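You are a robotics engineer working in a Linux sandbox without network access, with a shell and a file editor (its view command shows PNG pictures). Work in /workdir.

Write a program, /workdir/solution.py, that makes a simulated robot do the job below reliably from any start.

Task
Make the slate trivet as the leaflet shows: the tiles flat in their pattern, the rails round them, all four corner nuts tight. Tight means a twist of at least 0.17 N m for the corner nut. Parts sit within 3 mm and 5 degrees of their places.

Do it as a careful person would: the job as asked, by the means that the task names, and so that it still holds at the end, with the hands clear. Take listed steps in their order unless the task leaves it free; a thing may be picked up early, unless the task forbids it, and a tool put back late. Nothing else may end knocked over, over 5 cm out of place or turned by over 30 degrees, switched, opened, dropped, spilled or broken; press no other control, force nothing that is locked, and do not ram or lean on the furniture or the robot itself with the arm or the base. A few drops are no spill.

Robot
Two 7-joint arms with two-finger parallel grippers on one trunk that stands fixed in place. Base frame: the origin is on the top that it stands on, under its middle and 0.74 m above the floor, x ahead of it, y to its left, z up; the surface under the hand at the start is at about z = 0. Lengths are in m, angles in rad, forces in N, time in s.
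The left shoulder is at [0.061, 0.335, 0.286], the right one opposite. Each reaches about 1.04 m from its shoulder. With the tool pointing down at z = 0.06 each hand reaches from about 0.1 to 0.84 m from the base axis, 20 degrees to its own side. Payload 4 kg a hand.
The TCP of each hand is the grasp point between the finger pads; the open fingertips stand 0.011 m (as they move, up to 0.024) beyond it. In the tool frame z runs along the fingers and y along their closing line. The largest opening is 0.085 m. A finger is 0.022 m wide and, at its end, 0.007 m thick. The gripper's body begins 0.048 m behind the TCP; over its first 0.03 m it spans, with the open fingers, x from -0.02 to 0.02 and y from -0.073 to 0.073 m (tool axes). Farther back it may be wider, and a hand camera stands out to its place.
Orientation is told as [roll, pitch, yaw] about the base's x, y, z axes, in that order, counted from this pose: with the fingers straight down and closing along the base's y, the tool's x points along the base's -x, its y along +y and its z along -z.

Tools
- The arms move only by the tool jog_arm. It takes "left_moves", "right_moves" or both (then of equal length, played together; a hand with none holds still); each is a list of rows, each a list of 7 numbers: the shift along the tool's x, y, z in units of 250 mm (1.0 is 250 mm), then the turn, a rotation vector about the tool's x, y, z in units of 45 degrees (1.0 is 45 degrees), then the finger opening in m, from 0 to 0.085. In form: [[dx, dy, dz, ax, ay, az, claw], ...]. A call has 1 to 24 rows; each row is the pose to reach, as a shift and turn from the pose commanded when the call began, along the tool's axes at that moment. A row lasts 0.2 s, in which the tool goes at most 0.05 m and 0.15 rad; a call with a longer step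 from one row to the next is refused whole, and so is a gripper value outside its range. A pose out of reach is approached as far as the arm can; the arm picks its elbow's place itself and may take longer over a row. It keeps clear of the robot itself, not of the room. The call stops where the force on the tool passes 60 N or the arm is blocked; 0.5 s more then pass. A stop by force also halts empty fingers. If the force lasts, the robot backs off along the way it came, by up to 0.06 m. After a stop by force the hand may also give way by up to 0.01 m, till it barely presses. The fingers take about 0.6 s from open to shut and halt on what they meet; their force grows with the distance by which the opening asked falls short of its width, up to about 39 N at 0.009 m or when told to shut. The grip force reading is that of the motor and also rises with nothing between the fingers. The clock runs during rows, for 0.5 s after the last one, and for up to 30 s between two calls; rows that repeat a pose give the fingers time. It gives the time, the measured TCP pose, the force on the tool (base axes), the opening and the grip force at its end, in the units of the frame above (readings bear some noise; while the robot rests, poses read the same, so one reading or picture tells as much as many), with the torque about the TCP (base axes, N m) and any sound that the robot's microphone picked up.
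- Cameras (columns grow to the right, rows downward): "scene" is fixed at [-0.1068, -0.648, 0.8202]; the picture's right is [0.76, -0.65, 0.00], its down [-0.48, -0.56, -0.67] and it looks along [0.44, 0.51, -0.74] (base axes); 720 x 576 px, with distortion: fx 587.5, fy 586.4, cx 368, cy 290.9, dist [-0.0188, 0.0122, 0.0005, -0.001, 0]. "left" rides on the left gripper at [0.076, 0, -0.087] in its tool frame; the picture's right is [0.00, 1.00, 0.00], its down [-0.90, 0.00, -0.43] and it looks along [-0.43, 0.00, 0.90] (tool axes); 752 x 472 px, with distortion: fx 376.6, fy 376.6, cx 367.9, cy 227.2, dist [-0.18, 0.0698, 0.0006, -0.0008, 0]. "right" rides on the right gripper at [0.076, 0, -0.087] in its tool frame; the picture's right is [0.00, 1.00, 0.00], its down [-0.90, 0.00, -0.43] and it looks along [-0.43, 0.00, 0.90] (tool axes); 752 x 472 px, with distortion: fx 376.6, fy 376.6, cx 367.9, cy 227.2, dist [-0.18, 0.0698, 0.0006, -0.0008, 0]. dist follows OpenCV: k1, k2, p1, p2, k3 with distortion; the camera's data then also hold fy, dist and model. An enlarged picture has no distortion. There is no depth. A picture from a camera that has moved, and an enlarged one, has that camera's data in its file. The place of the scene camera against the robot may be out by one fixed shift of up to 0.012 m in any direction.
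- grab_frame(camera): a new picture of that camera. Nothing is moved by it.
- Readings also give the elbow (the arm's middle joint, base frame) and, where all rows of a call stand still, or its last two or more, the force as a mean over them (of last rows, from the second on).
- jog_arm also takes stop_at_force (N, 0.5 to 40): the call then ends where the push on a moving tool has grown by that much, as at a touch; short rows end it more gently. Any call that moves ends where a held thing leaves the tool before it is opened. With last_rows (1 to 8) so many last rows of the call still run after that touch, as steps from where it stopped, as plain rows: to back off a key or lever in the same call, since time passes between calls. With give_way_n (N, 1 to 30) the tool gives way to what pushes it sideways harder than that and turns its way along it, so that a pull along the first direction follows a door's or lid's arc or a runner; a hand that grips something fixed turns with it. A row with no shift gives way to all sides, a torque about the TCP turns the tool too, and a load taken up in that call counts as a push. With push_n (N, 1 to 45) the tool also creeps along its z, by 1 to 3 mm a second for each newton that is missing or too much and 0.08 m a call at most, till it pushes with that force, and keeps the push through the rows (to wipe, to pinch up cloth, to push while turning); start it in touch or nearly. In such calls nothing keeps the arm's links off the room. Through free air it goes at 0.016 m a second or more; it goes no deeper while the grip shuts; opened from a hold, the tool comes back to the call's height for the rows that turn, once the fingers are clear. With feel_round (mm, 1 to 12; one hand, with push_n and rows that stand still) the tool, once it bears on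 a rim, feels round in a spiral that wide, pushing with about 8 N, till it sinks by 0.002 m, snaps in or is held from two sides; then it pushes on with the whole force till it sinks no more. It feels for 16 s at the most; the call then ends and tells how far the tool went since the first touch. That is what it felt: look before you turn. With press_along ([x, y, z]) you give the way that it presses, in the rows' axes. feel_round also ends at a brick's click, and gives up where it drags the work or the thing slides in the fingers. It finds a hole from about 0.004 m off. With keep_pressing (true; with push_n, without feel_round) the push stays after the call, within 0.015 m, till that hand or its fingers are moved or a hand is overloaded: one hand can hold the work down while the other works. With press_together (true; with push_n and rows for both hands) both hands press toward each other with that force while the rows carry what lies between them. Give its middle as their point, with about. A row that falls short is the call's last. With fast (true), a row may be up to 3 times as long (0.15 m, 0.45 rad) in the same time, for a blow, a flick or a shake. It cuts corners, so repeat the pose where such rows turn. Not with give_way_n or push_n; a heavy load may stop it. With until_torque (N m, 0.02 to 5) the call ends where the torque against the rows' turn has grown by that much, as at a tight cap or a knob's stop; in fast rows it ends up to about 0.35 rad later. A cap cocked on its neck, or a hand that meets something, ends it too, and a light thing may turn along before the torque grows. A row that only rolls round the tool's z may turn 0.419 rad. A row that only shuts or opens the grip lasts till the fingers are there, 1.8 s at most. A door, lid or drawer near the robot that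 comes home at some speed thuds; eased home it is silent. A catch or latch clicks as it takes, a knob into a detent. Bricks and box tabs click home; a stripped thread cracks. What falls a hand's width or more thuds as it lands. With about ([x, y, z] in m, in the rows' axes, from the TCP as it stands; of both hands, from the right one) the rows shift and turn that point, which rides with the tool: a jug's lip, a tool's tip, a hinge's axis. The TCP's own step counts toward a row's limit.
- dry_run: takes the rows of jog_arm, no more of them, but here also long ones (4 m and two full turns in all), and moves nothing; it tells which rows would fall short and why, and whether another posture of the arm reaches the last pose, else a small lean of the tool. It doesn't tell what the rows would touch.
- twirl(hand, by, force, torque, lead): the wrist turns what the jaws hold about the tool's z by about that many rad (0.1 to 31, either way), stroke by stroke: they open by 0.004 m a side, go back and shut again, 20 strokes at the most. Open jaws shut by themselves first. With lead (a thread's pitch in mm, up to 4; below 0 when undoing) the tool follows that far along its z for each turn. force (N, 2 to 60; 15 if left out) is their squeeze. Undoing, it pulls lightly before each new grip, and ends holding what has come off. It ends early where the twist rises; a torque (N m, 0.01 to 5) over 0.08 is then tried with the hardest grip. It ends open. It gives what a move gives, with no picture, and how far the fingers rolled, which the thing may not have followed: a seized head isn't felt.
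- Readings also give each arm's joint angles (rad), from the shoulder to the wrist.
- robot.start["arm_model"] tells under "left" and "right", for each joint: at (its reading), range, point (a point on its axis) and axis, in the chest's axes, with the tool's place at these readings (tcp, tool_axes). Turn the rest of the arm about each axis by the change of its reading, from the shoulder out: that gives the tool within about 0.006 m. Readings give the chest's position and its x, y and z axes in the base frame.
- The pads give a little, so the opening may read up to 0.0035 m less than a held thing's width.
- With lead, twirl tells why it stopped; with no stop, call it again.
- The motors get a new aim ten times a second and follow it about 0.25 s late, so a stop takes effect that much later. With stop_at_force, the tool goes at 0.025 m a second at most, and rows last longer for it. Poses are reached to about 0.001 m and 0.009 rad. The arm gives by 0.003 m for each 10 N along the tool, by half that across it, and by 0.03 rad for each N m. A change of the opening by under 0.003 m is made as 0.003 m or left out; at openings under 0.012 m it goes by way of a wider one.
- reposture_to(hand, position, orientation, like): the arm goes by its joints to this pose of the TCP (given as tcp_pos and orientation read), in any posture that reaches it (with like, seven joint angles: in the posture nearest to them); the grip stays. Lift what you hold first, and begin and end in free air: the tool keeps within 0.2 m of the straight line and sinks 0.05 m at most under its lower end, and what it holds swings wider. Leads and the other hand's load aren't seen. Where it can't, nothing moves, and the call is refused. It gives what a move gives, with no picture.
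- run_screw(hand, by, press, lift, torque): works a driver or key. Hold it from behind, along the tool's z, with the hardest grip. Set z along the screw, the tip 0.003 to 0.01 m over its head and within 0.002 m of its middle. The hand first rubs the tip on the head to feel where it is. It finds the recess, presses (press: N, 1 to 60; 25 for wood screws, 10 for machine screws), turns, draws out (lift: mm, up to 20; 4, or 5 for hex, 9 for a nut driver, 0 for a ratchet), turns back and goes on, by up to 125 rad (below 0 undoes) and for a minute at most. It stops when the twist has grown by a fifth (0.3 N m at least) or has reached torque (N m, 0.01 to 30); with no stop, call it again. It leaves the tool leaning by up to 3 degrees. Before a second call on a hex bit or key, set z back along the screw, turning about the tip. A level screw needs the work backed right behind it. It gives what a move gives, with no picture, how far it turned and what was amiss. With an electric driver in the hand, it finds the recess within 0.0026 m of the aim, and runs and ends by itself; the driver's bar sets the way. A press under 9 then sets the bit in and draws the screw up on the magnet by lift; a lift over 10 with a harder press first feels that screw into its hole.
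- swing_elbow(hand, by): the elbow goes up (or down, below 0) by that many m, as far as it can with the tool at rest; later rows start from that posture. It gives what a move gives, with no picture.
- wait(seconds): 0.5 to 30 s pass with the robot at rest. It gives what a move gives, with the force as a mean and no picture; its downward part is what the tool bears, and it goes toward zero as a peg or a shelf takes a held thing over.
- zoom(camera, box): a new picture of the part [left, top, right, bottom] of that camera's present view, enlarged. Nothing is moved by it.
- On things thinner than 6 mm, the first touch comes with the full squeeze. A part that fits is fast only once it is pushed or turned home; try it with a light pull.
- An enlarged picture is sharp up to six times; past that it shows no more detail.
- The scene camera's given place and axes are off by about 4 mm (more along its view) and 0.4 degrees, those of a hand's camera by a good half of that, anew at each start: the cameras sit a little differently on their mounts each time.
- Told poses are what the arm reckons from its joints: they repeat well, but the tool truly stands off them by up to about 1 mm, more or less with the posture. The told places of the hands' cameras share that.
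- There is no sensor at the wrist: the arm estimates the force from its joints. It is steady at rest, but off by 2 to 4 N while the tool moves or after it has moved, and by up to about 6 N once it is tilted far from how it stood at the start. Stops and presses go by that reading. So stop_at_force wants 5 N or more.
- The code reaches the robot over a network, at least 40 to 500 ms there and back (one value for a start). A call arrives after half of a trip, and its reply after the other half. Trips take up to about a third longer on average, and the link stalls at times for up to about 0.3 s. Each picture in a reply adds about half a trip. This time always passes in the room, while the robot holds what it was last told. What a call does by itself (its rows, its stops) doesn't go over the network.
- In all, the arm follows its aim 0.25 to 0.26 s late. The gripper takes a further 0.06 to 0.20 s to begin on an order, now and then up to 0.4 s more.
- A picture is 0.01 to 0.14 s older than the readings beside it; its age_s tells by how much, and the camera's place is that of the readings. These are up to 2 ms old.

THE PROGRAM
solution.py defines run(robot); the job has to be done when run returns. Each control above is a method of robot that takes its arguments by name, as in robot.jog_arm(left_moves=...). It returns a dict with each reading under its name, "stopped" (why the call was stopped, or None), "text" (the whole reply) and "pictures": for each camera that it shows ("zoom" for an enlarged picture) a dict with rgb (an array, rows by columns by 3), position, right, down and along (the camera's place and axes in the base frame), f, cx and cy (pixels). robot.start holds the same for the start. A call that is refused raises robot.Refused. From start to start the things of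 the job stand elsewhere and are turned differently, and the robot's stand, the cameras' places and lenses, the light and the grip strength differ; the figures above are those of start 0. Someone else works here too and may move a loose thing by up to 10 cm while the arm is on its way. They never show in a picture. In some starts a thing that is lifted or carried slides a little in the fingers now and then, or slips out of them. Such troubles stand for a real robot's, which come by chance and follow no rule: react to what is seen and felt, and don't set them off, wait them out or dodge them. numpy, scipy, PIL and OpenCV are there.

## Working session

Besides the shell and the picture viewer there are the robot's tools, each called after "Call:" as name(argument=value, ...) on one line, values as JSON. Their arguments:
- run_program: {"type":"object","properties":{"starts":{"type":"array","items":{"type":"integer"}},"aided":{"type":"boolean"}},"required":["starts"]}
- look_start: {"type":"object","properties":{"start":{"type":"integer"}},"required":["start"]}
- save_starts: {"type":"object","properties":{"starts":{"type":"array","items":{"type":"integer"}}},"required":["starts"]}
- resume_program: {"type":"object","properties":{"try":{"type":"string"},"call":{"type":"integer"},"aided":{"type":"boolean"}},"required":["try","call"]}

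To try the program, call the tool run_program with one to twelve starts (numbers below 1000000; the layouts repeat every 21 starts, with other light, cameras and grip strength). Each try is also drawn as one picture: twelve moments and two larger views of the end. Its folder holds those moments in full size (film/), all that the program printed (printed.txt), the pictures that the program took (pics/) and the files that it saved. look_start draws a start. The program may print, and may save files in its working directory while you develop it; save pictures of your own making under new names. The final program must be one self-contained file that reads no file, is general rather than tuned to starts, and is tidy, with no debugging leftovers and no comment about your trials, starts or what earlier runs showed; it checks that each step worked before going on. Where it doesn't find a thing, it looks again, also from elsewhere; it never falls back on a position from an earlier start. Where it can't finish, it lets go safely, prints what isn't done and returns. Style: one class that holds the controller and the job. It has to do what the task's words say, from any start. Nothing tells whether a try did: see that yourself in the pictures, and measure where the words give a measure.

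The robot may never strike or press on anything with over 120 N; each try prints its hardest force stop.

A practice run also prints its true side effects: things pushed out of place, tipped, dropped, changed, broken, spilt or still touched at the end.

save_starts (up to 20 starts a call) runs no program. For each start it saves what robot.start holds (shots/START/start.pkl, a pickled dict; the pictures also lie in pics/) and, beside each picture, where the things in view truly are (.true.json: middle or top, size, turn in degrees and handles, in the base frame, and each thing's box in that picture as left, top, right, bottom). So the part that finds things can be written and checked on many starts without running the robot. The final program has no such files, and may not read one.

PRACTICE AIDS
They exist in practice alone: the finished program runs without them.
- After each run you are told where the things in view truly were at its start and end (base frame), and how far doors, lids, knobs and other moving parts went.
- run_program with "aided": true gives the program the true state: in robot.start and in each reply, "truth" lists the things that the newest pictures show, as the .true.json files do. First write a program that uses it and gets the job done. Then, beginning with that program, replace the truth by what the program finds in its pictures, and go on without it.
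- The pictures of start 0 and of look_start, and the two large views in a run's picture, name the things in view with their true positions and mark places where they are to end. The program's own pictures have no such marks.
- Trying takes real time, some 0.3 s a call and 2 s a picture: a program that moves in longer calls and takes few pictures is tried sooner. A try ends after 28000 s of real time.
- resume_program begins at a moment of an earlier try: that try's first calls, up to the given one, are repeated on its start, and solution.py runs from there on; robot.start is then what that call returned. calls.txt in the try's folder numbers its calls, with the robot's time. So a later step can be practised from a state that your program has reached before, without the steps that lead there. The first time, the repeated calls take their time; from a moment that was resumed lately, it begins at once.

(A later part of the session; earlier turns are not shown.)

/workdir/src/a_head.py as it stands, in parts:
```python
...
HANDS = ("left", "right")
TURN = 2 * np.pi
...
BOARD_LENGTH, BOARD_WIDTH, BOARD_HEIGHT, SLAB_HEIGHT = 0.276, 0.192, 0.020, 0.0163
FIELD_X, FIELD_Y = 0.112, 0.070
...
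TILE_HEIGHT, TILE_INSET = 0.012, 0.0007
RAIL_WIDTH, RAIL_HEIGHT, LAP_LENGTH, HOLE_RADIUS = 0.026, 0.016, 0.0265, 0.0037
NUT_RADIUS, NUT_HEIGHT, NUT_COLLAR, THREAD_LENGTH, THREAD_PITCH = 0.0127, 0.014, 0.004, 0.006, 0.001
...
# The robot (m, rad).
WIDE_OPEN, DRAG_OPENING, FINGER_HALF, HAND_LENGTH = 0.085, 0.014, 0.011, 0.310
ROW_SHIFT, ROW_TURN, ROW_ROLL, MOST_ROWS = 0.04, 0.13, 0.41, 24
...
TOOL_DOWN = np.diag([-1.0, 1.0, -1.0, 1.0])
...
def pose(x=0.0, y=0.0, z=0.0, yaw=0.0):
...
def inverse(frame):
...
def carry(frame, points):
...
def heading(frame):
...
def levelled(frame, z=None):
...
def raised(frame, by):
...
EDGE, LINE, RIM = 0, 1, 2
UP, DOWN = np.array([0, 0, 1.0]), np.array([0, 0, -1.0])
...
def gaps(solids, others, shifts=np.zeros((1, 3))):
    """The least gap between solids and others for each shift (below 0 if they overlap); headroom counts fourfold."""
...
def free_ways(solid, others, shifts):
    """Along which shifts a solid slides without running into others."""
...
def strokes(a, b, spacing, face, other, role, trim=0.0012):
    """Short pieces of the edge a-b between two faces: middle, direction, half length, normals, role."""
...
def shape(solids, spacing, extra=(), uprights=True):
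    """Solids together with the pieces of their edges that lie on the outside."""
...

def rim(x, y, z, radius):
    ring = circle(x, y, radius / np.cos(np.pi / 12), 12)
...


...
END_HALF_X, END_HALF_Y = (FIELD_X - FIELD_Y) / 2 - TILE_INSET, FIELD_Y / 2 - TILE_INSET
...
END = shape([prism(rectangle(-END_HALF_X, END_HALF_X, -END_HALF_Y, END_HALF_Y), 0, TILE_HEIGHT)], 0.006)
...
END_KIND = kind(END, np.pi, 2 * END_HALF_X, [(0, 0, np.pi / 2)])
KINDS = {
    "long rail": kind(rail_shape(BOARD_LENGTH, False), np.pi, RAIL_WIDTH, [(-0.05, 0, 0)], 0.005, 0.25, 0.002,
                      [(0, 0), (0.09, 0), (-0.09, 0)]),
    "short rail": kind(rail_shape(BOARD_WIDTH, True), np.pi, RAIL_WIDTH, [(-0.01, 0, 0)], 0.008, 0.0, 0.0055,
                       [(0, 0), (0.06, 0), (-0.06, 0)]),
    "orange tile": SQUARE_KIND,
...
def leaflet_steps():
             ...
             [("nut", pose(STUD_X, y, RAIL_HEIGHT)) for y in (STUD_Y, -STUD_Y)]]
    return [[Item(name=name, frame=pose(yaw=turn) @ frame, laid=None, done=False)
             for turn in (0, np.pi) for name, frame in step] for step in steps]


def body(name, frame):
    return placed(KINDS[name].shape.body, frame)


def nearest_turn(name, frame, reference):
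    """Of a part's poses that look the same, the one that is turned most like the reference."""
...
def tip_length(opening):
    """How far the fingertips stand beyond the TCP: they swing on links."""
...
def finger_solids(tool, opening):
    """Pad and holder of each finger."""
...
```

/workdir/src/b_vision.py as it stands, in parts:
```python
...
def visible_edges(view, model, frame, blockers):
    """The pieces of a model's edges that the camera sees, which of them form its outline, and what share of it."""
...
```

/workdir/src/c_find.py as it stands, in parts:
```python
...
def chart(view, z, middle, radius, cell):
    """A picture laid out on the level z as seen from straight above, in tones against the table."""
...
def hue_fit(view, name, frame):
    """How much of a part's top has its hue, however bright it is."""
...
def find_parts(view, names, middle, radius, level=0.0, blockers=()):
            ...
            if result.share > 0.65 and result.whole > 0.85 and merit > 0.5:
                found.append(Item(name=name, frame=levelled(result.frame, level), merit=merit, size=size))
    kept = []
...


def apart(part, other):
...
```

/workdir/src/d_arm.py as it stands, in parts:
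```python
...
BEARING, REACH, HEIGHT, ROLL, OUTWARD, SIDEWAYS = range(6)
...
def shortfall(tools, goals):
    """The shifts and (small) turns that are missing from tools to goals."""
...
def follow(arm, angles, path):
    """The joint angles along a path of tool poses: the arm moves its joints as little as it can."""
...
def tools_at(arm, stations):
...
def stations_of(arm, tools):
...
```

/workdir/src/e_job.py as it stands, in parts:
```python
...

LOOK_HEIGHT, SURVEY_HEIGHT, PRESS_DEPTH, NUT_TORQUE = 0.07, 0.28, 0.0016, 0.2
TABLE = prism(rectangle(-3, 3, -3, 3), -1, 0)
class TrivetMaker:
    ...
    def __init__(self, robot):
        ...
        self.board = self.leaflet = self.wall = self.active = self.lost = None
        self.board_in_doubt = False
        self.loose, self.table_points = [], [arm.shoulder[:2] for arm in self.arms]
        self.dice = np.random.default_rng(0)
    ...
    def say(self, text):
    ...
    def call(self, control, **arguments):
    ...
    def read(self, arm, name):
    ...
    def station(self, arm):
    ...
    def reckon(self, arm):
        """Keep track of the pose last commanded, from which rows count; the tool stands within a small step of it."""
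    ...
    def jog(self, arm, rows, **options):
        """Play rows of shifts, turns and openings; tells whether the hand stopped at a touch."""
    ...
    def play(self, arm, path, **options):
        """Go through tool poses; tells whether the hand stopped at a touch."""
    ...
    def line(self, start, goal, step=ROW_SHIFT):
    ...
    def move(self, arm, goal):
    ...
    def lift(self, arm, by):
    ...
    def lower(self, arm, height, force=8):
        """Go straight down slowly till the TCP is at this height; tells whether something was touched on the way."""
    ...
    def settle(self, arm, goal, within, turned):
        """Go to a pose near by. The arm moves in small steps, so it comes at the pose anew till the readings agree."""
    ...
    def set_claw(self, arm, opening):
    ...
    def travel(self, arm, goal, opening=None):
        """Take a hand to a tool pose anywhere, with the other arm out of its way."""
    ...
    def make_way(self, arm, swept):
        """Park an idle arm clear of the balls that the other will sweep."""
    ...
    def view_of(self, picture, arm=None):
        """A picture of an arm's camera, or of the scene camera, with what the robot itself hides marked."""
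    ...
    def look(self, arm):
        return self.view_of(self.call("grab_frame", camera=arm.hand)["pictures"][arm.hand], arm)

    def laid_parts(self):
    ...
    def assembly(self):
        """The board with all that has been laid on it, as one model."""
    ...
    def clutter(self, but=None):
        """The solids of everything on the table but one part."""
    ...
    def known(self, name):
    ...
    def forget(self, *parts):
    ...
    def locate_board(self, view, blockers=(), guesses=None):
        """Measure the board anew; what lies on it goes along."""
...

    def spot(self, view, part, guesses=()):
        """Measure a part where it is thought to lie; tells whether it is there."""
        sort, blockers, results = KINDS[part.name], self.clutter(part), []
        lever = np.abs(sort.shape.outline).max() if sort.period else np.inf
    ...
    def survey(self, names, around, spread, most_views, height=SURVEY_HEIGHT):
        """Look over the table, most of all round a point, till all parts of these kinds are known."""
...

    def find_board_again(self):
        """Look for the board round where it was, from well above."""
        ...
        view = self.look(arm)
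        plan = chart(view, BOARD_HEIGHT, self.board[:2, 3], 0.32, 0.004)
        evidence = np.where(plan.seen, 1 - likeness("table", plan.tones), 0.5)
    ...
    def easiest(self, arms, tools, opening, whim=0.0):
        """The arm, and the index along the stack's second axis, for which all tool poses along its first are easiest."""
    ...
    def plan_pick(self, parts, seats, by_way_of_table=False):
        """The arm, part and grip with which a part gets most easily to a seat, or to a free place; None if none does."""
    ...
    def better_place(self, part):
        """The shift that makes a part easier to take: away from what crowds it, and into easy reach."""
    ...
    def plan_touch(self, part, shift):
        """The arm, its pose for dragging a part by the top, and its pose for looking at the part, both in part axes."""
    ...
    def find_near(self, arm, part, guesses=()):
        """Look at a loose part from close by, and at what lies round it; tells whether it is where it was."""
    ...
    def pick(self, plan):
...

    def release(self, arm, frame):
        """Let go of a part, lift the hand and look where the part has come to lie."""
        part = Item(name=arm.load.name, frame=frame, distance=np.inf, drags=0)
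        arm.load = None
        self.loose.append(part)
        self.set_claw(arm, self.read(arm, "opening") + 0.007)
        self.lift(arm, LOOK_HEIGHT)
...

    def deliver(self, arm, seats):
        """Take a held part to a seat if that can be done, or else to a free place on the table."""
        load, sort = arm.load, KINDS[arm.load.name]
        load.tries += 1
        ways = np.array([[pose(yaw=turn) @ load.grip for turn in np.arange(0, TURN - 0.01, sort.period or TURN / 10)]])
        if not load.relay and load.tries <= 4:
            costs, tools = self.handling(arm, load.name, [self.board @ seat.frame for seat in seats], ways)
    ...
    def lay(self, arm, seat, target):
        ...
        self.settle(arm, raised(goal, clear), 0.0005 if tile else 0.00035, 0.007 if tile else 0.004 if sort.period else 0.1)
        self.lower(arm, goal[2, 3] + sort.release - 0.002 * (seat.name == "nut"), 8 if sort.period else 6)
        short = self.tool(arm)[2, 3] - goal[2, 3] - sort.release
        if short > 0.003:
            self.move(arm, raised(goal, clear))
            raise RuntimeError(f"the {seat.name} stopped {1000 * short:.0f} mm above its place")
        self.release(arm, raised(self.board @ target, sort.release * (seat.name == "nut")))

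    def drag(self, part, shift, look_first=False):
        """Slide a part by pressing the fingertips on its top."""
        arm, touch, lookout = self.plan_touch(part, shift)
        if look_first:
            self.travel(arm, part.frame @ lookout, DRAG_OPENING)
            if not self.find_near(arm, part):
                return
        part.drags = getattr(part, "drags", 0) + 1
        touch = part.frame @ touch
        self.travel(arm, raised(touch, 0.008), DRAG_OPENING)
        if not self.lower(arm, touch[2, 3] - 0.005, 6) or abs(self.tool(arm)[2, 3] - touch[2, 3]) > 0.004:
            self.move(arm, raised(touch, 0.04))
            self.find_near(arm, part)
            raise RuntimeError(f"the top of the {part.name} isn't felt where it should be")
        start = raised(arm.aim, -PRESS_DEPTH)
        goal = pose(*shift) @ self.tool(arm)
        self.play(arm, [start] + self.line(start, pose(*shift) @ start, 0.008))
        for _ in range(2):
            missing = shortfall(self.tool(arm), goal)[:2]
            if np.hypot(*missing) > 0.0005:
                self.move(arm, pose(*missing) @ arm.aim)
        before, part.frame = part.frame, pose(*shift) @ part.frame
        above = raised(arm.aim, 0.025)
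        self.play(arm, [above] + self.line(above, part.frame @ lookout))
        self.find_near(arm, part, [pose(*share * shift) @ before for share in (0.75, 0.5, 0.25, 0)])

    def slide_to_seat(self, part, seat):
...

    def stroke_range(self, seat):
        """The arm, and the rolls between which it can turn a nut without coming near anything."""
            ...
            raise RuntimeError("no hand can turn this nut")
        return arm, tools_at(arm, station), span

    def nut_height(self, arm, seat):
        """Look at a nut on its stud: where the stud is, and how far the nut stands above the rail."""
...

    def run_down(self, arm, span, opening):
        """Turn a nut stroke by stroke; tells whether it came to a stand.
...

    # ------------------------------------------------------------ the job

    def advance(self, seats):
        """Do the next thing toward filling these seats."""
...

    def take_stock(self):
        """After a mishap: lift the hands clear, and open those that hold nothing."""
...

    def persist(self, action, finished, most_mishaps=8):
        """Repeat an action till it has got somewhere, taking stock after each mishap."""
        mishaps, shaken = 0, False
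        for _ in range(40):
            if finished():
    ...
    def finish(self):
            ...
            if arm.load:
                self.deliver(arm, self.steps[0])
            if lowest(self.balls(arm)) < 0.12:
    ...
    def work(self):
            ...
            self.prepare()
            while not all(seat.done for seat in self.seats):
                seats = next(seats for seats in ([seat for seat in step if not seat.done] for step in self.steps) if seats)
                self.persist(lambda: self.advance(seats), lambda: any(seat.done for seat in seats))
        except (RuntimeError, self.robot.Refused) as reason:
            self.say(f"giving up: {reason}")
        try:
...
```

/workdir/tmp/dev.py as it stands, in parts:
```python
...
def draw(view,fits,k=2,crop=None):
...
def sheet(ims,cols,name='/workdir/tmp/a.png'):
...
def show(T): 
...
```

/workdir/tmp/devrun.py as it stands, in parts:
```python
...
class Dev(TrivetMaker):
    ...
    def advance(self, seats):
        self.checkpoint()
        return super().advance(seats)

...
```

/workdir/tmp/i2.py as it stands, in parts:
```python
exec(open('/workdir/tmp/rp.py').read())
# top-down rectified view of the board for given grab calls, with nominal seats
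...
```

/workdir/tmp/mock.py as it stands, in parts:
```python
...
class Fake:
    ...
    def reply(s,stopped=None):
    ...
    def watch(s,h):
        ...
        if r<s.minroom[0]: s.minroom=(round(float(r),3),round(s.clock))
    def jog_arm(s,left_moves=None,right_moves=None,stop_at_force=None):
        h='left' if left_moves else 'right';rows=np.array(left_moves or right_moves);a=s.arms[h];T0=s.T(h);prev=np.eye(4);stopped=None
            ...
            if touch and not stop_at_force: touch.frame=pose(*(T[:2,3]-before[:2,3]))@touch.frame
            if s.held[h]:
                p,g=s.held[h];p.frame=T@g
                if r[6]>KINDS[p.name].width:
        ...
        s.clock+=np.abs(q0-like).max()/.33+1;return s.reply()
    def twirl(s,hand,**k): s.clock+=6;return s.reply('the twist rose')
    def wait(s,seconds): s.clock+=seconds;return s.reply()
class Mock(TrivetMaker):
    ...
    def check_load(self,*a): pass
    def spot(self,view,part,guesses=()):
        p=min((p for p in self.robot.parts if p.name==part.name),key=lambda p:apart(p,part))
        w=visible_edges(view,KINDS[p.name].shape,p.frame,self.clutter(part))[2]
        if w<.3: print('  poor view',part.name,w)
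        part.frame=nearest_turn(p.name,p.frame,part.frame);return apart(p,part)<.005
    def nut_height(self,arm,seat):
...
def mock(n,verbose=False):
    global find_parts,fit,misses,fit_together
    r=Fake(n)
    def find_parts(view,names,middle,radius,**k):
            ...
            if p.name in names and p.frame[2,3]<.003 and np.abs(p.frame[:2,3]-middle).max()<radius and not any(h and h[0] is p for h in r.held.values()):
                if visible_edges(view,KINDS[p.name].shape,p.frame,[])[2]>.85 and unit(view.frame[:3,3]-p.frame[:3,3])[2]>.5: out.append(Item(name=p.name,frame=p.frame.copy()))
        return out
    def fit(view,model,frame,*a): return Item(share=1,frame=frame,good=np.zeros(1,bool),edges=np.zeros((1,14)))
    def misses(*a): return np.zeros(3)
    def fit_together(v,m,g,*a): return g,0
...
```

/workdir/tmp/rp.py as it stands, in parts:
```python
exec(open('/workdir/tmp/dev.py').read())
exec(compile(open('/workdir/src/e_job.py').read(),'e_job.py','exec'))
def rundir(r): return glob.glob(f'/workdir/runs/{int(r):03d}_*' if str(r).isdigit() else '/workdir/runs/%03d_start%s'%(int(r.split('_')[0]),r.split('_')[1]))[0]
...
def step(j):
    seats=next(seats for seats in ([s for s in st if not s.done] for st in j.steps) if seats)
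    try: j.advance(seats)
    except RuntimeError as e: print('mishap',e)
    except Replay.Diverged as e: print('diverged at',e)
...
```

View /workdir/tmp/a.png

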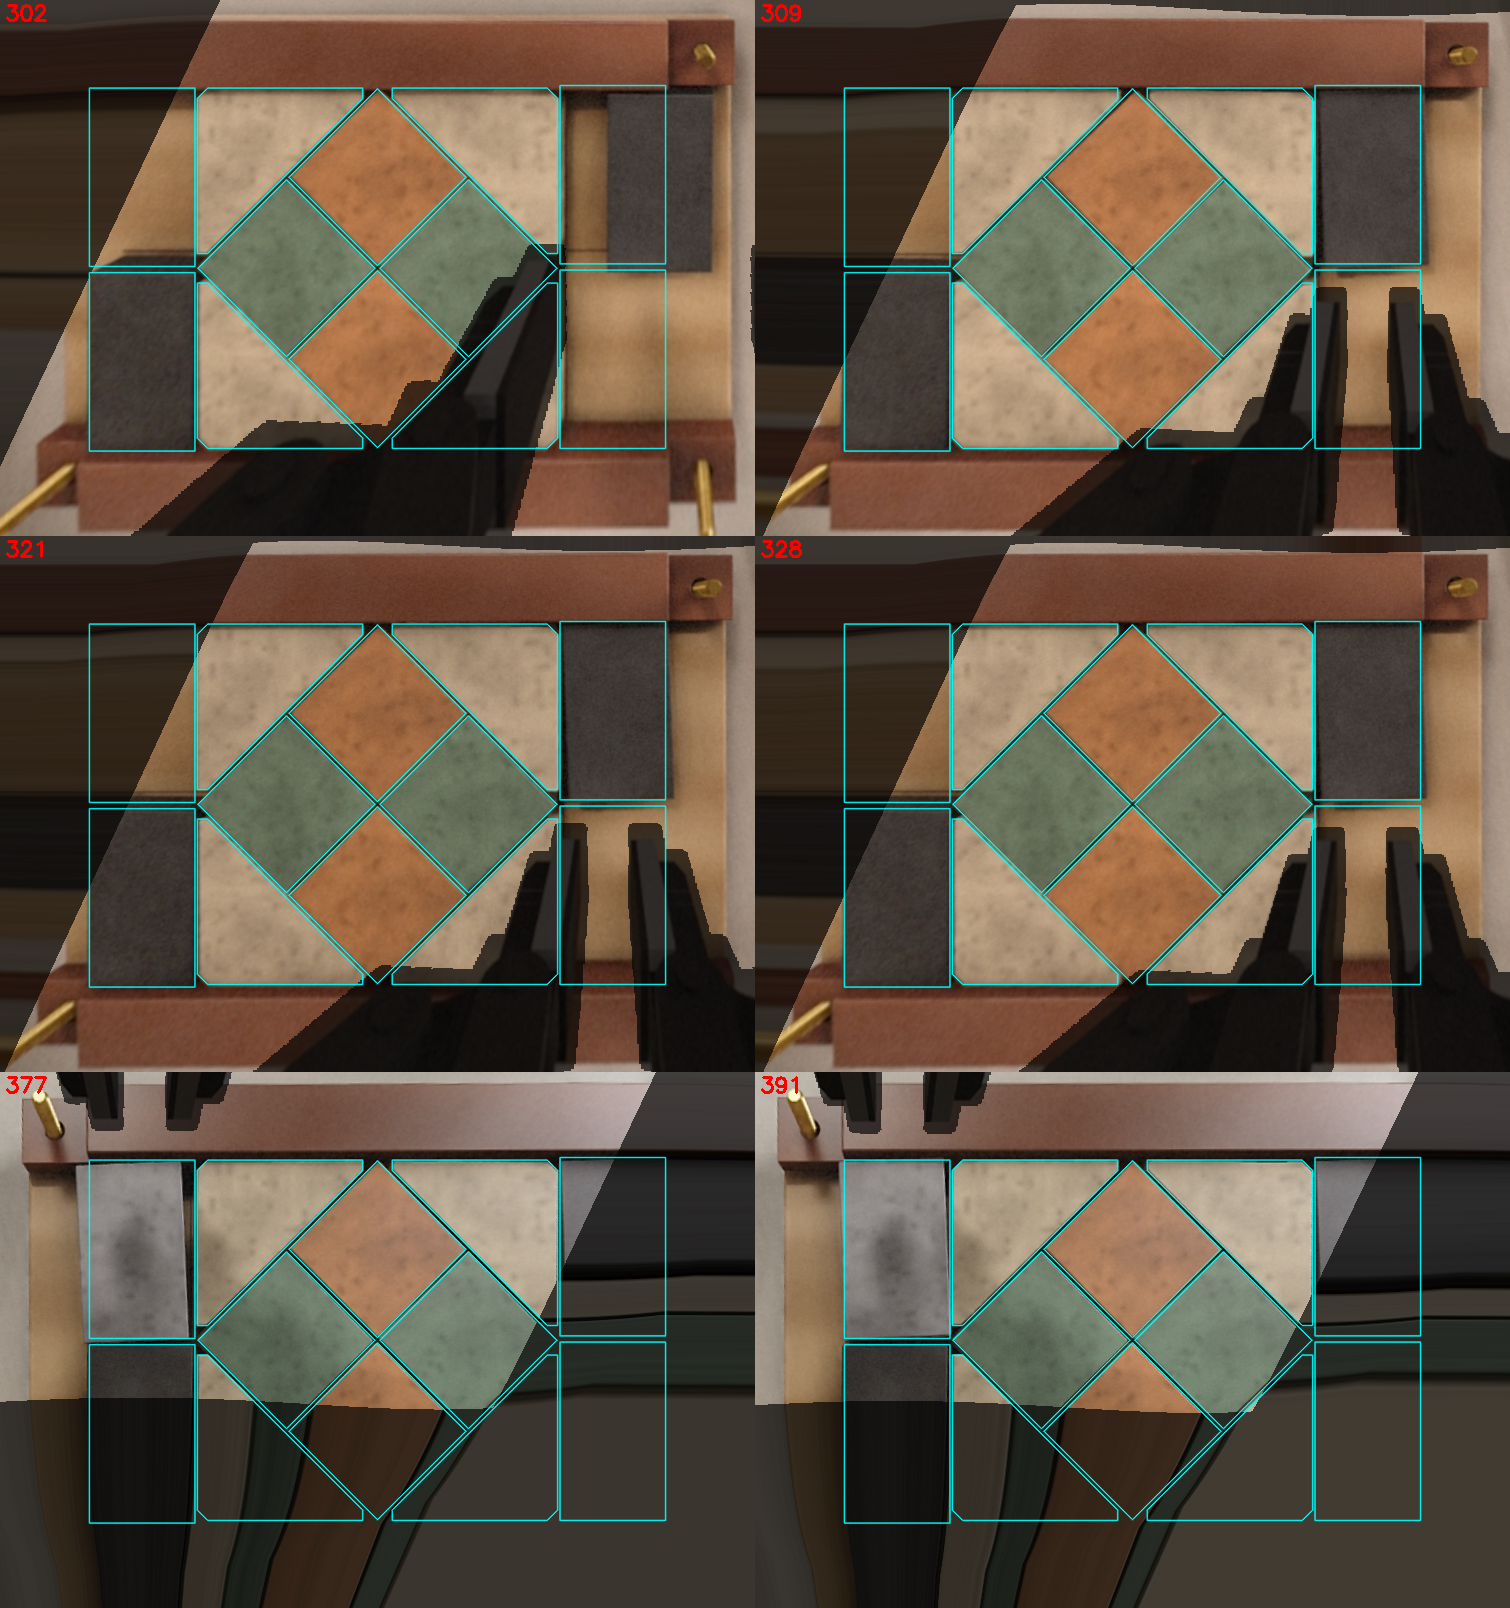

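```bash
cd /workdir; cp -r src tmp/src_020; python - <<'E'
s=open('src/e_job.py').read()
def rep(a,b,n=1):
    global s
    assert s.count(a)>=1,a
    assert n==0 or s.count(a)==n,(a,s.count(a))
    s=s.replace(a,b)
def between(a,b,new):
    global s
    i=s.index(a);j=s.index(b,i);s=s[:i]+new+s[j:]
rep('LOOK_HEIGHT, SURVEY_HEIGHT, PRESS_DEPTH, NUT_TORQUE = 0.07, 0.28, 0.0016, 0.2',
    'LOOK_HEIGHT, SURVEY_HEIGHT, PRESS_DEPTH = 0.07, 0.28, 0.0016\nSNUG_TORQUE, FIRM_TORQUE = 0.19, 0.27')
rep('        self.board_in_doubt = False\n        self.loose','        self.board_in_doubt = self.inspected = False\n        self.loose')

# release / deliver
between('    def release(self, arm, frame):','        self.set_claw(arm, self.read','''    def release(self, arm, frame):
        """Let go of a part, lift the hand and look where the part has come to lie."""
        part = loose_part(arm.load.name, frame)
        arm.load, self.inspected = None, False
        self.loose.append(part)
''')
rep('''    def deliver(self, arm, seats):
        """Take a held part to a seat if that can be done, or else to a free place on the table."""
        load, sort = arm.load, KINDS[arm.load.name]
''','''    def deliver(self, arm, due):
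        """Take a held part to a seat if it is due and that can be done, or else to a free place on the table."""
        load, sort = arm.load, KINDS[arm.load.name]
        seats = [seat for seat in self.seats if seat.name == load.name and seat.laid is None]
''')
rep('if not load.relay and load.tries <= 4:','if due and not load.relay and load.tries <= 4:')
between('        self.lower(arm, goal[2, 3] + sort.release - 0.002','    def drag(self','''        self.lower(arm, goal[2, 3] + sort.release - 0.002 * (seat.name == "nut"), 8 if sort.period else 6)
        if seat.name == "nut" and 0.003 < self.tool(arm)[2, 3] - goal[2, 3] - sort.release < 0.011:
            self.jog(arm, [[0, 0, 0, 0, 0, 0, arm.claw]] * 2, push_n=8, feel_round=2)
        short = self.tool(arm)[2, 3] - goal[2, 3] - sort.release
        if short > 0.003:
            self.move(arm, raised(goal, clear))
            if seat.name == "short rail" and short < TILE_HEIGHT and load.tries > 1:
                for other in self.laid_parts():
                    if KINDS[other.name] is END_KIND and other.frame[0, 3] * seat.frame[0, 3] > 0:
                        self.reopen(other)
            raise RuntimeError(f"the {seat.name} stopped {1000 * short:.0f} mm above its place")
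        self.release(arm, raised(self.board @ target, sort.release * (seat.name == "nut")))

    def reopen(self, seat):
        """Count a laid part as loose again."""
        self.loose.append(loose_part(seat.name, self.board @ seat.laid))
        seat.laid, seat.done = None, False

    def look_closely(self, part):
        arm, _, lookout = self.plan_touch(part, np.zeros(3))
        self.travel(arm, part.frame @ lookout, DRAG_OPENING)
        return self.find_near(arm, part)

    def shove(self, arm, path, goal):
        """Go along a level path against a light load, and make up for what the arm yields."""
        self.inspected = False
        self.play(arm, path)
        for _ in range(2):
            missing = shortfall(self.tool(arm), goal)[:2]
            if np.hypot(*missing) > 0.0006:
                self.move(arm, pose(*missing) @ arm.aim)

''')
between('    def drag(self','    def stroke_range','''    def drag(self, part, shift):
        """Slide a part by pressing the fingertips on its top."""
        arm, touch, lookout = self.plan_touch(part, shift)
        part.slides += 1
        touch = part.frame @ touch
        self.travel(arm, raised(touch, 0.008), DRAG_OPENING)
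        if not self.lower(arm, touch[2, 3] - 0.005, 6) or abs(self.tool(arm)[2, 3] - touch[2, 3]) > 0.004:
            self.move(arm, raised(touch, 0.04))
            self.find_near(arm, part)
            raise RuntimeError(f"the top of the {part.name} isn't felt where it should be")
        start = raised(arm.aim, -PRESS_DEPTH)
        self.shove(arm, [start] + self.line(start, pose(*shift) @ start, 0.008), pose(*shift) @ self.tool(arm))
        before, part.frame = part.frame, pose(*shift) @ part.frame
        above = raised(arm.aim, 0.025)
        self.play(arm, [above] + self.line(above, part.frame @ lookout))
        self.find_near(arm, part, [pose(*share * shift) @ before for share in (0.75, 0.5, 0.25, 0)])

    def push_home(self, part, seat):
        """Push an end tile in by its outer side, with both fingers, so that it comes to lie square."""
        outward = self.board @ pose(yaw=np.pi * (seat.frame[0, 3] < 0))
        corners = carry(inverse(outward) @ part.frame, END.body.corners)
        x, y = np.abs(seat.frame[0, 3]), seat.frame[1, 3] * np.sign(seat.frame[0, 3])
        first = pose(corners[:, 0].max() + FINGER_HALF + 0.004, corners[:, 1].mean(), 0.004)
        last = pose(x + END_HALF_X + FINGER_HALF - 0.0003 * min(part.slides + 1, 4), y + 0.0007 * (y > 0), 0.004)
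        tips = TOOL_DOWN @ pose(z=-tip_length(PUSH_OPENING))
        options = np.array([[outward @ place @ tips for place in (first @ turn, last @ turn, pose(x, y, 0.06) @ turn @ pose(0.035))]
                            for turn in (pose(), pose(yaw=np.pi))]).swapaxes(0, 1)
        arm, index = self.easiest(self.arms, options, PUSH_OPENING)
        start, goal, lookout = options[:, index]
        part.slides += 1
        self.travel(arm, raised(start, RAIL_HEIGHT + 0.002), PUSH_OPENING)
        if self.lower(arm, start[2, 3]) and self.tool(arm)[2, 3] > start[2, 3] + 0.003:
            raise RuntimeError(f"the fingers met something on the way down beside the {part.name}")
        self.shove(arm, self.line(arm.aim, goal, 0.005), goal)
        before, part.frame = part.frame, nearest_turn(part.name, self.board @ seat.frame, part.frame)
        clear = pose(*0.004 * outward[:2, 0]) @ arm.aim
        self.play(arm, [clear, raised(clear, 0.03)] + self.line(raised(clear, 0.03), lookout))
        self.find_near(arm, part, [before])

    def misplacement(self, part, seat):
        """A part's pose on the board, the shifts and turns that it lacks, and how far it juts into a short rail's way."""
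        local = nearest_turn(part.name, inverse(self.board) @ part.frame, seat.frame)
        jut = np.abs(carry(local, KINDS[part.name].shape.body.corners)[:, 0]).max() - FIELD_X + 0.0005
        return local, shortfall(local, seat.frame), jut

    def slide_to_seat(self, part, seat):
        """Count a part as laid if it is on its seat, or slide it there; tells whether either could be done."""
        (local, missing, jut), tile = self.misplacement(part, seat), part.name.endswith("tile")
        distance, height = np.hypot(*missing[:2]), -missing[2] - THREAD_LENGTH / 2 * (part.name == "nut")
        end_tile = KINDS[part.name] is END_KIND
        if abs(height) > (0.005 if part.name == "nut" else 0.002) or np.abs(missing[3:]).max() > (0.1 if end_tile else 0.06):
            return False
        unsquared = end_tile and part.slides < 5 and (jut > 0 or not part.slides or abs(missing[5]) > 0.04)
        if not unsquared and abs(missing[5]) < 0.06 and distance < (min(0.0009 + 0.0003 * part.slides, 0.0019) if tile else 0.0025):
            seat.laid, seat.done = pose(*local[:2, 3], seat.frame[2, 3], heading(local)), part.name != "nut"
            self.forget(part)
            self.say(f"{part.name} laid, {1000 * distance:.1f} mm and {np.degrees(abs(missing[5])):.1f} degrees off")
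            return True
        shift = (self.board[:3, :3] @ missing[:3]) * (1, 1, 0)
        course = body(part.name, raised(self.board @ seat.frame, 0.002))
        if not tile or part.slides > 7 or distance > 0.07:
            return False
        if distance > 0.004 and not free_ways(course, self.clutter(part), -0.85 * shift[None])[0]:
            return False
        if unsquared and abs(missing[1]) < 0.002 + 0.3 * abs(missing[0]):
            self.push_home(part, seat)
        else:
            self.drag(part, shift)
        return True

    def inspect(self):
        """Look at the whole assembly from above; tiles that don't seem to be on their seats have to be seen to again."""
        arm = self.overlook(0.12)
        view = self.look(arm)
        self.locate_board(view)
        for seat in self.laid_parts():
            if seat.name.endswith("tile"):
                part = loose_part(seat.name, self.board @ seat.laid)
                found = self.spot(view, part, but=seat)
                local, missing, jut = self.misplacement(part, seat)
                seat.laid = levelled(local, 0)
                if not found or np.hypot(*missing[:2]) > 0.002 or abs(missing[5]) > 0.06 or jut > 0.0005:
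                    self.say(f"the {seat.name} needs a closer look")
                    self.reopen(seat)
        self.inspected = True

''')
rep('''    def spot(self, view, part, guesses=()):
        """Measure a part where it is thought to lie; tells whether it is there."""
        sort, blockers, results = KINDS[part.name], self.clutter(part), []''','''    def spot(self, view, part, guesses=(), but=None):
        """Measure a part where it is thought to lie; tells whether it is there."""
        sort, blockers, results = KINDS[part.name], self.clutter(but or part), []''')
rep('''        return arm, tools_at(arm, station), span''','''        return arm, station, span''')
between('    def run_down(self','    # ------------------------------------------------------------ the job','''    def twirl(self, arm, start, by, torque):
        """Turn a nut by one stroke from a station; tells whether the twist rose to this torque."""
        shift, back = (inverse(arm.aim) @ tools_at(arm, start))[:3, 3], self.station(arm)[ROLL] - start[ROLL]
        self.jog(arm, [[*shift, 0, 0, roll, arm.claw] for roll in np.linspace(0, back, 1 + int(np.ceil(abs(back) / ROW_ROLL)))])
        stopped = self.call("twirl", hand=arm.hand, by=by, torque=torque, force=40, lead=1000 * THREAD_PITCH)["stopped"]
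        self.reckon(arm)
        if self.read(arm, "opening") < KINDS["nut"].width:
            raise RuntimeError("the fingers lost the nut")
        return "torque asked" in str(stopped)

    def tighten(self, seat):
        """Run a nut down its stud, then tighten it by torque."""
        arm, start, span = self.stroke_range(seat)
        tool = tools_at(arm, start)
        self.travel(arm, raised(tool, 0.04), KINDS["nut"].width + 0.011)
        self.make_way(self.other(arm), np.c_[tool[None, :3, 3] + (0, 0, 0.11), 0.13])
        tool[:2, 3] = self.nut_height(arm, seat)[0][:2]
        self.settle(arm, raised(tool, 0.02), 0.0005, 0.1)
        if self.lower(arm, tool[2, 3]) and self.tool(arm)[2, 3] > tool[2, 3] + 0.003:
            raise RuntimeError("the fingers met something on the way down to the nut")
        start, felt = stations_of(arm, tool), False
        for _ in range(2 + int(1.3 * THREAD_LENGTH / THREAD_PITCH * TURN / span)):
            # A weak grip slips before the firm torque is reached; the snug one then confirms that the nut stands.
            felt = self.twirl(arm, start, span, SNUG_TORQUE) and any(
                self.twirl(arm, start, 0.8, torque) for torque in (FIRM_TORQUE, SNUG_TORQUE))
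            if felt:
                break
        self.lift(arm, 0.04)
        height = self.nut_height(arm, seat)[1]
        seat.rounds += 1
        seat.done = (felt or seat.rounds > 1) and height < THREAD_LENGTH / 2
        if not seat.done:
            raise RuntimeError(f"the nut isn't tight yet ({1000 * height:.1f} mm above the rail)")
        self.say("nut tight" if felt else "nut as tight as the hardest grip gets it")

''')
between('    def advance(self','    def take_stock','''    def advance(self):
        """Do the next thing that the leaflet asks for."""
        seats = next(filter(None, ([seat for seat in step if not seat.done] for step in self.steps)), [])
        name = seats[0].name if seats else None
        if self.board_in_doubt:
            return self.find_board_again()
        for arm in self.arms:
            if arm.load:
                return self.deliver(arm, arm.load.name == name)
        if self.lost:
            lost, self.lost = self.lost, None
            return self.survey([lost.name], lost.frame[:2, 3], 0.15, 4, 0.2)
        for seat in seats:
            if seat.laid is not None:
                return self.tighten(seat)
        parts = list(filter(self.on_board, self.known(name)))
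        if name in ("short rail", None) and not parts and not self.inspected:
            return self.inspect()
        for part in parts:
            if part.distance == np.inf:
                return self.look_closely(part)
        for part, seat in sorted(itertools.product(parts, seats), key=lambda pair: np.hypot(*self.misplacement(*pair)[1][:2])):
            if self.slide_to_seat(part, seat):
                return None
        if not self.known(name):
            self.survey([name], self.board[:2, 3], 0.55, 10)
            if not self.known(name):
                raise RuntimeError(f"no {name} can be found")
        parts = parts or self.known(name)
        plan = self.plan_pick(parts, seats) or self.plan_pick(parts, seats, True)
        if plan:
            return self.pick(plan)
        part = parts[self.dice.integers(len(parts))]
        shift = self.better_place(part)
        if self.look_closely(part):
            self.drag(part, shift)
        return None

    def progress(self):
        """How many parts are done, and one more once all of them have been inspected."""
        done = [seat.done for seat in self.seats]
        return sum(done) + (all(done) and self.inspected)

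''')
rep('def persist(self, action, finished, most_mishaps=8):','def persist(self, action, finished, most_mishaps=12):')
rep('for _ in range(40):','for _ in range(60):')
rep('self.deliver(arm, self.steps[0])','self.deliver(arm, False)')
between('            while not all(seat.done','        except (RuntimeError, self.robot.Refused) as reason:\n            self.say(f"giving','''            for count in range(len(self.seats) + 1):
                self.persist(self.advance, lambda: self.progress() > count)
''')
between('    def find_board_again','        plan = chart(view, BOARD_HEIGHT, self.board','''    def overlook(self, height):
        """Take a hand to where its camera sees all of the board."""
        arm = next((arm for arm in self.arms if arm.load), None)
        tools = np.array([pose(*self.board[:2, 3], height, heading(self.board) + yaw) @ pose(x=0.07 - 0.15 * height) @ TOOL_DOWN
                          for yaw in np.add.outer((-np.pi / 2, np.pi / 2), np.linspace(-3, 3, 7) * height).ravel()])
        arm, index = self.easiest([arm] if arm else self.arms, tools[None], WIDE_OPEN, 3)
        self.travel(arm, tools[index], None if arm.load else WIDE_OPEN)
        return arm

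    def find_board_again(self):
        """Look for the board round where it was, from well above."""
        arm = self.overlook(0.24)
        view = self.look(arm)
''')
open('src/e_job.py','w').write(s)

s=open('src/a_head.py').read()
rep('WIDE_OPEN, DRAG_OPENING, FINGER_HALF, HAND_LENGTH = 0.085, 0.014, 0.011, 0.310','WIDE_OPEN, DRAG_OPENING, PUSH_OPENING, FINGER_HALF, HAND_LENGTH = 0.085, 0.014, 0.03, 0.011, 0.310')
rep('laid=None, done=False)','laid=None, done=False, rounds=0)')
rep('''def body(name, frame):''','''def loose_part(name, frame):
    """A part that lies about, how far away it was last seen from, and how often it has been slid."""
    return Item(name=name, frame=frame, distance=np.inf, slides=0)


def body(name, frame):''')
open('src/a_head.py','w').write(s)
s=open('src/c_find.py').read()
rep('merit=merit, size=size))','merit=merit, size=size, slides=0))')
open('src/c_find.py','w').write(s)

s=open('tmp/devrun.py').read()
rep('def advance(self, seats):','def advance(self):');rep('super().advance(seats)','super().advance()')
open('tmp/devrun.py','w').write(s)
s=open('tmp/rp.py').read()
between('    seats=next(seats for','    except RuntimeError','    try: j.advance()\n')
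open('tmp/rp.py','w').write(s)

s=open('tmp/mock.py').read()
rep("def jog_arm(s,left_moves=None,right_moves=None,stop_at_force=None):","def jog_arm(s,left_moves=None,right_moves=None,stop_at_force=None,**k):")
rep("            if s.held[h]:\n                p,g=s.held[h]","""            if not s.held[h] and abs(s.open[h]-PUSH_OPENING)<1e-4 and T[2,3]<.052:
                for p in s.parts:
                    if KINDS[p.name] is END_KIND and gaps(finger_solids(T,s.open[h]),[body(p.name,p.frame)])[0]<0:
                        L=inverse(s.board)@p.frame;t=carry(inverse(s.board),T[:3,3]);L[0,3]=t[0]-np.sign(t[0])*(FINGER_HALF+END_HALF_X);L[1,3]=np.clip(t[1],-.0357,.0357);p.frame=s.board@L
            if s.held[h]:
                p,g=s.held[h]""")
between("    def twirl(s,hand","    def wait","""    def twirl(s,hand,by,**k):
        T=s.T(hand);p=min((p for p in s.parts if p.name=='nut'),key=lambda p:apart(p,Item(frame=T)));left=(p.z-s.board[2,3]-RAIL_HEIGHT)/.001*TURN;turn=min(by,left)
        p.z-=turn/TURN*.001;p.frame=levelled(p.frame,p.z)
        for x in np.linspace(0,turn,12): s.q[hand]=follow(s.arms[hand],s.q[hand],[T@pose(yaw=x)])[-1];s.watch(hand)
        s.clock+=7+turn;s.open[hand]=.0355;return s.reply('the twist rose to the torque asked for' if left<by else None)
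""")
rep("def spot(self,view,part,guesses=()):","def spot(self,view,part,guesses=(),but=None):")
rep("self.clutter(part))[2]","self.clutter(but or part))[2]")
rep("part.frame=nearest_turn(p.name,p.frame,part.frame);return","part.frame=nearest_turn(p.name,p.frame,part.frame);part.distance=.15;return")
rep("frame=p.frame.copy()))","frame=p.frame.copy(),slides=0))")
open('tmp/mock.py','w').write(s)
E
python tmp/mock.py 1 -v
```

```text
   78.6 s  long rail laid, 0.0 mm and 0.0 degrees off
   86.3 s  the left hand has no clear way
   99.7 s  long rail laid, 0.4 mm and 0.1 degrees off
  123.4 s  orange tile laid, 0.0 mm and 0.0 degrees off
  149.5 s  orange tile laid, 0.0 mm and 0.0 degrees off
  180.4 s  green tile laid, 0.0 mm and 0.0 degrees off
  209.7 s  green tile laid, 0.0 mm and 0.0 degrees off
  233.6 s  beige tile laid, 0.0 mm and 0.0 degrees off
  258.6 s  beige tile laid, 0.0 mm and 0.0 degrees off
  289.4 s  beige tile laid, 0.0 mm and 0.0 degrees off
  320.3 s  beige tile laid, 0.0 mm and 0.0 degrees off
  347.2 s  black tile laid, 0.4 mm and 0.0 degrees off
  359.7 s  relay black tile
  407.7 s  black tile laid, 0.4 mm and 0.0 degrees off
  435.3 s  grey tile laid, 0.3 mm and 0.0 degrees off
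  463.8 s  grey tile laid, 0.3 mm and 0.0 degrees off
  poor view beige tile 0.24324324324324326
  poor view beige tile 0.16216216216216217
  487.8 s  short rail laid, 0.0 mm and 0.0 degrees off
  poor view beige tile 0.08108108108108109
  poor view grey tile 0.20588235294117646
  505.5 s  short rail laid, 0.0 mm and 0.0 degrees off
  521.4 s  nut laid, 0.0 mm and 0.0 degrees off
  674.8 s  nut tight
  690.8 s  nut laid, 0.0 mm and 0.0 degrees off
  859.3 s  nut tight
  875.1 s  nut laid, 0.0 mm and 0.0 degrees off
 1026.7 s  nut tight
 1049.4 s  nut laid, 0.0 mm and 0.0 degrees off
 1201.1 s  nut tight
  poor view beige tile 0.21621621621621623
  poor view beige tile 0.21621621621621623
 1208.1 s  the trivet is finished
== start 1: clock 1208 cpu 9 calls 384 pics 92 repost 5 drags 8 minroom (0.005, 355)
```

```bash
cd /workdir; cat > tmp/ov.py <<'E'
exec(open('/workdir/tmp/mock.py').read().split("if __name__")[0])
j=mock(1);arm=j.arms[0]
for h in (.12,.14,.16,.18):
  for off in (.0,.02,.04,.06,.08,.1):
    out=[]
    for dy in (0,.3):
        T=pose(*j.board[:2,3],h,heading(j.board)+np.pi/2+dy)@pose(x=off)@TOOL_DOWN
        v=Item(**{**vars(arm.blank),'frame':T@arm.blank.frame})
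        w=[visible_edges(v,KINDS[s.name].shape,j.board@s.laid,j.clutter(s))[2] for s in j.seats if 'tile' in s.name]
        out.append((round(min(w),2),round(np.mean(w),2),round(visible_edges(v,j.assembly(),j.board,[])[2],2)))
    print(h,off,out)
E
python tmp/ov.py | tail -24
```

```text
0.12 0.0 [(np.float64(0.25), np.float64(0.5), np.float64(0.86)), (np.float64(0.19), np.float64(0.5), np.float64(0.81))]
0.12 0.02 [(np.float64(0.31), np.float64(0.6), np.float64(0.79)), (np.float64(0.25), np.float64(0.52), np.float64(0.75))]
0.12 0.04 [(np.float64(0.27), np.float64(0.51), np.float64(0.7)), (np.float64(0.16), np.float64(0.51), np.float64(0.69))]
0.12 0.06 [(np.float64(0.16), np.float64(0.46), np.float64(0.67)), (np.float64(0.08), np.float64(0.46), np.float64(0.63))]
0.12 0.08 [(np.float64(0.0), np.float64(0.38), np.float64(0.61)), (np.float64(0.0), np.float64(0.37), np.float64(0.56))]
0.12 0.1 [(np.float64(0.0), np.float64(0.32), np.float64(0.51)), (np.float64(0.0), np.float64(0.29), np.float64(0.49))]
0.14 0.0 [(np.float64(0.28), np.float64(0.51), np.float64(0.87)), (np.float64(0.19), np.float64(0.51), np.float64(0.83))]
0.14 0.02 [(np.float64(0.31), np.float64(0.62), np.float64(0.82)), (np.float64(0.31), np.float64(0.53), np.float64(0.77))]
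0.14 0.04 [(np.float64(0.27), np.float64(0.51), np.float64(0.71)), (np.float64(0.19), np.float64(0.53), np.float64(0.73))]
0.14 0.06 [(np.float64(0.19), np.float64(0.46), np.float64(0.69)), (np.float64(0.08), np.float64(0.48), np.float64(0.67))]
0.14 0.08 [(np.float64(0.0), np.float64(0.39), np.float64(0.61)), (np.float64(0.0), np.float64(0.38), np.float64(0.58))]
0.14 0.1 [(np.float64(0.0), np.float64(0.33), np.float64(0.54)), (np.float64(0.0), np.float64(0.3), np.float64(0.51))]
0.16 0.0 [(np.float64(0.28), np.float64(0.51), np.float64(0.87)), (np.float64(0.31), np.float64(0.53), np.float64(0.85))]
0.16 0.02 [(np.float64(0.31), np.float64(0.62), np.float64(0.85)), (np.float64(0.31), np.float64(0.55), np.float64(0.81))]
0.16 0.04 [(np.float64(0.27), np.float64(0.52), np.float64(0.73)), (np.float64(0.19), np.float64(0.55), np.float64(0.77))]
0.16 0.06 [(np.float64(0.19), np.float64(0.47), np.float64(0.69)), (np.float64(0.08), np.float64(0.48), np.float64(0.7))]
0.16 0.08 [(np.float64(0.0), np.float64(0.4), np.float64(0.62)), (np.float64(0.0), np.float64(0.39), np.float64(0.61))]
0.16 0.1 [(np.float64(0.0), np.float64(0.33), np.float64(0.55)), (np.float64(0.0), np.float64(0.31), np.float64(0.51))]
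0.18 0.0 [(np.float64(0.31), np.float64(0.52), np.float64(0.91)), (np.float64(0.31), np.float64(0.54), np.float64(0.88))]
0.18 0.02 [(np.float64(0.31), np.float64(0.62), np.float64(0.9)), (np.float64(0.31), np.float64(0.56), np.float64(0.83))]
0.18 0.04 [(np.float64(0.3), np.float64(0.54), np.float64(0.74)), (np.float64(0.19), np.float64(0.56), np.float64(0.8))]
0.18 0.06 [(np.float64(0.19), np.float64(0.48), np.float64(0.69)), (np.float64(0.11), np.float64(0.49), np.float64(0.74))]
0.18 0.08 [(np.float64(0.0), np.float64(0.4), np.float64(0.63)), (np.float64(0.0), np.float64(0.4), np.float64(0.62))]
0.18 0.1 [(np.float64(0.0), np.float64(0.33), np.float64(0.55)), (np.float64(0.0), np.float64(0.32), np.float64(0.53))]
```

```bash
cd /workdir; python - <<'E'
exec(open('tmp/ed.py').read()) if False else None
open('tmp/ed.py','w').write('''
class Ed:
    def __init__(e,f): e.f='/workdir/'+f;e.s=open(e.f).read()
    def __enter__(e): return e
    def __exit__(e,t,*a):
        if t is None: open(e.f,'w').write(e.s)
    def rep(e,a,b,n=1):
        assert e.s.count(a)>=1 and (n==0 or e.s.count(a)==n),(a,e.s.count(a))
        e.s=e.s.replace(a,b)
    def between(e,a,b,new):
        i=e.s.index(a);j=e.s.index(b,i);e.s=e.s[:i]+new+e.s[j:]
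''')
exec(open('tmp/ed.py').read())
with Ed('src/a_head.py') as e:
    e.rep('''def rim(x, y, z, radius):''','''def top_face(model):
    """The edges round a model's top, which is all that shows of a tile between its neighbours."""
    ring = np.c_[model.outline, np.full(len(model.outline), model.top)]
    rows = [row for a, b in zip(ring, np.roll(ring, -1, 0)) for row in strokes(a, b, 0.006, UP, UP, RIM)]
    return Item(solids=[], edges=np.array(rows))


def rim(x, y, z, radius):''')
with Ed('src/e_job.py') as e:
    e.rep('def spot(self, view, part, guesses=(), but=None):','def spot(self, view, part, guesses=()):')
    e.rep('self.clutter(but or part), []','self.clutter(part), []')
    e.rep('''                part = loose_part(seat.name, self.board @ seat.laid)
                found = self.spot(view, part, but=seat)
                local, missing, jut = self.misplacement(part, seat)
                seat.laid = levelled(local, 0)
''','''                result = fit(view, top_face(KINDS[seat.name].shape), self.board @ seat.laid,
                             (0.0015, 0.0015, 0.0002, 0, 0, 0.03), self.clutter(seat))
                local, missing, jut = self.misplacement(loose_part(seat.name, result.frame), seat)
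                found = result.share > 0.6 and hue_fit(view, seat.name, result.frame) > 0.4
                seat.laid = levelled(local, 0) if found else seat.laid
''')
    e.rep('arm = self.overlook(0.12)','arm = self.overlook(0.14)')
    e.rep('@ pose(x=0.07 - 0.15 * height) @ TOOL_DOWN','@ pose(x=0.02) @ TOOL_DOWN')
with Ed('tmp/mock.py') as e:
    e.rep("def spot(self,view,part,guesses=(),but=None):","def spot(self,view,part,guesses=()):")
    e.rep("self.clutter(but or part))[2]","self.clutter(part))[2]")
    e.rep("global find_parts,fit,","global hue_fit,find_parts,fit,")
    e.rep("    def misses(*a)","    def hue_fit(*a): return 1\n    def misses(*a)")
E
cat > tmp/ins.py <<'E'
exec(open('/workdir/tmp/rp.py').read())
r=sys.argv[1];R=replies(r);ims=[]
for c in map(int,sys.argv[2:]):
    j=state(r,c);d=withpics(R[c][2]);h=list(d['pictures'])[0];j.readings.update(d);arm=j.arms[HANDS.index(h)]
    v=j.view_of(d['pictures'][h],arm);FITS.clear();j.locate_board(v);print(c,show(j.board),'%.2f'%FITS[-1][2].share);fs=[]
    for s in j.laid_parts():
        if 'tile' in s.name:
            x=fit(v,top_face(KINDS[s.name].shape),j.board@s.laid,(0.0015,0.0015,0.0002,0,0,0.03),j.clutter(s));fs.append(x)
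            l,m,jut=j.misplacement(loose_part(s.name,x.frame),s);m0=shortfall(s.laid,s.frame)
            print('  %-12s sh %.2f wh %.2f hue %.2f off %.1f %.1f %.1f  (laid %.1f %.1f %.1f) jut %.1f'%(s.name,x.share,x.whole,hue_fit(v,s.name,x.frame),*-1000*m[:2],-np.degrees(m[5]),*-1000*m0[:2],-np.degrees(m0[5]),1000*jut))
    ims.append(draw(v,fs,2))
sheet(ims,1)
E
python tmp/rp.py 20_3 470 480 | grep grab | cut -c1-150; python tmp/rp.py 20_3 618 646 | grep grab | cut -c1-150;  python tmp/rp.py 20_6 436 462 | grep grab | cut -c1-150
```

```text
470 640.8 grab r 0  [449.2 146.6 129.0 | -0.34 0.17 179.51] op 0.0329 gf 0 F [-0.2 -0.1  0.9] Tz -0.02  ['516_right.png']
472 643.1 grab r 0  [509.6 4.3 280.1 | -0.17 -0.23 147.88] op 0.0852 gf 0 F [ 0.8 -0.6  0.4] Tz 0.07  ['518_right.png']
474 645.7 grab r 0  [306.6 22.1 279.9 | 0.00 0.11 166.10] op 0.0852 gf 0 F [ 0.6 -1.5  0. ] Tz 0.04  ['520_right.png']
476 650.0 grab r 0  [468.8 -465.5 279.5 | 0.17 0.11 92.70] op 0.0852 gf 0 F [ 1.2 -0.8  1. ] Tz 0.00  ['522_right.png']
478 653.2 grab r 0  [649.1 -406.4 101.2 | 0.23 0.00 106.51] op 0.0564 gf 0 F [ 0.5 -2.   0.3] Tz -0.05  ['525_right.png']
480 655.3 grab r 0  [644.8 -393.0 101.3 | 0.23 0.00 106.40] op 0.0559 gf 0 F [ 0.8 -1.5 -0.3] Tz 0.03  ['527_right.png']
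618 969.5 grab r 0  [519.9 145.8 101.6 | -0.11 0.00 54.09] op 0.0360 gf 0 F [-0.4  0.1  0.4] Tz 0.14  ['672_right.png']
620 976.2 grab r 0  [305.6 -363.2 98.1 | 0.34 14.38 72.42] op 0.0540 gf 0 F [ 0.9 -0.9  0.8] Tz 0.01  ['674_right.png']
625 983.3 grab r 0  [371.7 -383.9 98.4 | 0.00 14.32 55.12] op 0.0232 gf 29 F [ 1.6 -0.9  0.5] Tz 0.12  ['679_right.png']
630 989.2 grab r 0  [371.6 -384.0 98.9 | -0.11 14.09 55.12] op 0.0304 gf 0 F [1.1 0.6 0. ] Tz -0.03  ['684_right.png']
632 990.5 grab r 0  [369.6 -384.7 96.0 | 0.17 -0.11 55.41] op 0.0544 gf 0 F [ 0.8 -0.1 -0.2] Tz 0.00  ['686_right.png']
637 999.0 grab r 0  [352.3 -101.5 90.0 | 0.17 0.11 161.69] op 0.0232 gf 29 F [ 1.2 -1.  -0.3] Tz 0.05  ['691_right.png']
646 1008.1 grab r 0  [353.1 -102.1 138.6 | 0.11 0.06 161.57] op 0.0304 gf 0 F [ 1.4 -1.4  1.6] Tz -0.07  ['701_right.png']
440 569.6 grab l 0  [208.4 -73.1 102.7 | 0.11 -0.52 154.58] op 0.0259 gf 35 F [ 0.5 -2.  -0.1] Tz 0.11  ['486_left.png']
445 575.3 grab l 0  [208.1 -73.8 101.8 | -0.11 0.00 154.58] op 0.0328 gf 0 F [1.7 1.  1.7] Tz 0.07  ['491_left.png']
447 576.9 grab l 0  [207.8 -73.9 101.1 | -0.17 -0.11 154.07] op 0.0560 gf 0 F [1.5 0.5 2. ] Tz -0.02  ['493_left.png']
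452 583.9 grab l 0  [454.1 -103.2 94.5 | 0.52 -0.11 178.42] op 0.0259 gf 34 F [-0.6 -0.5  2.5] Tz -0.04  ['498_left.png']
462 593.7 grab l 0  [455.2 -102.8 127.7 | 0.29 0.11 178.53] op 0.0328 gf 0 F [ 0.9 -0.4 -0.2] Tz 0.00  ['508_left.png']
```

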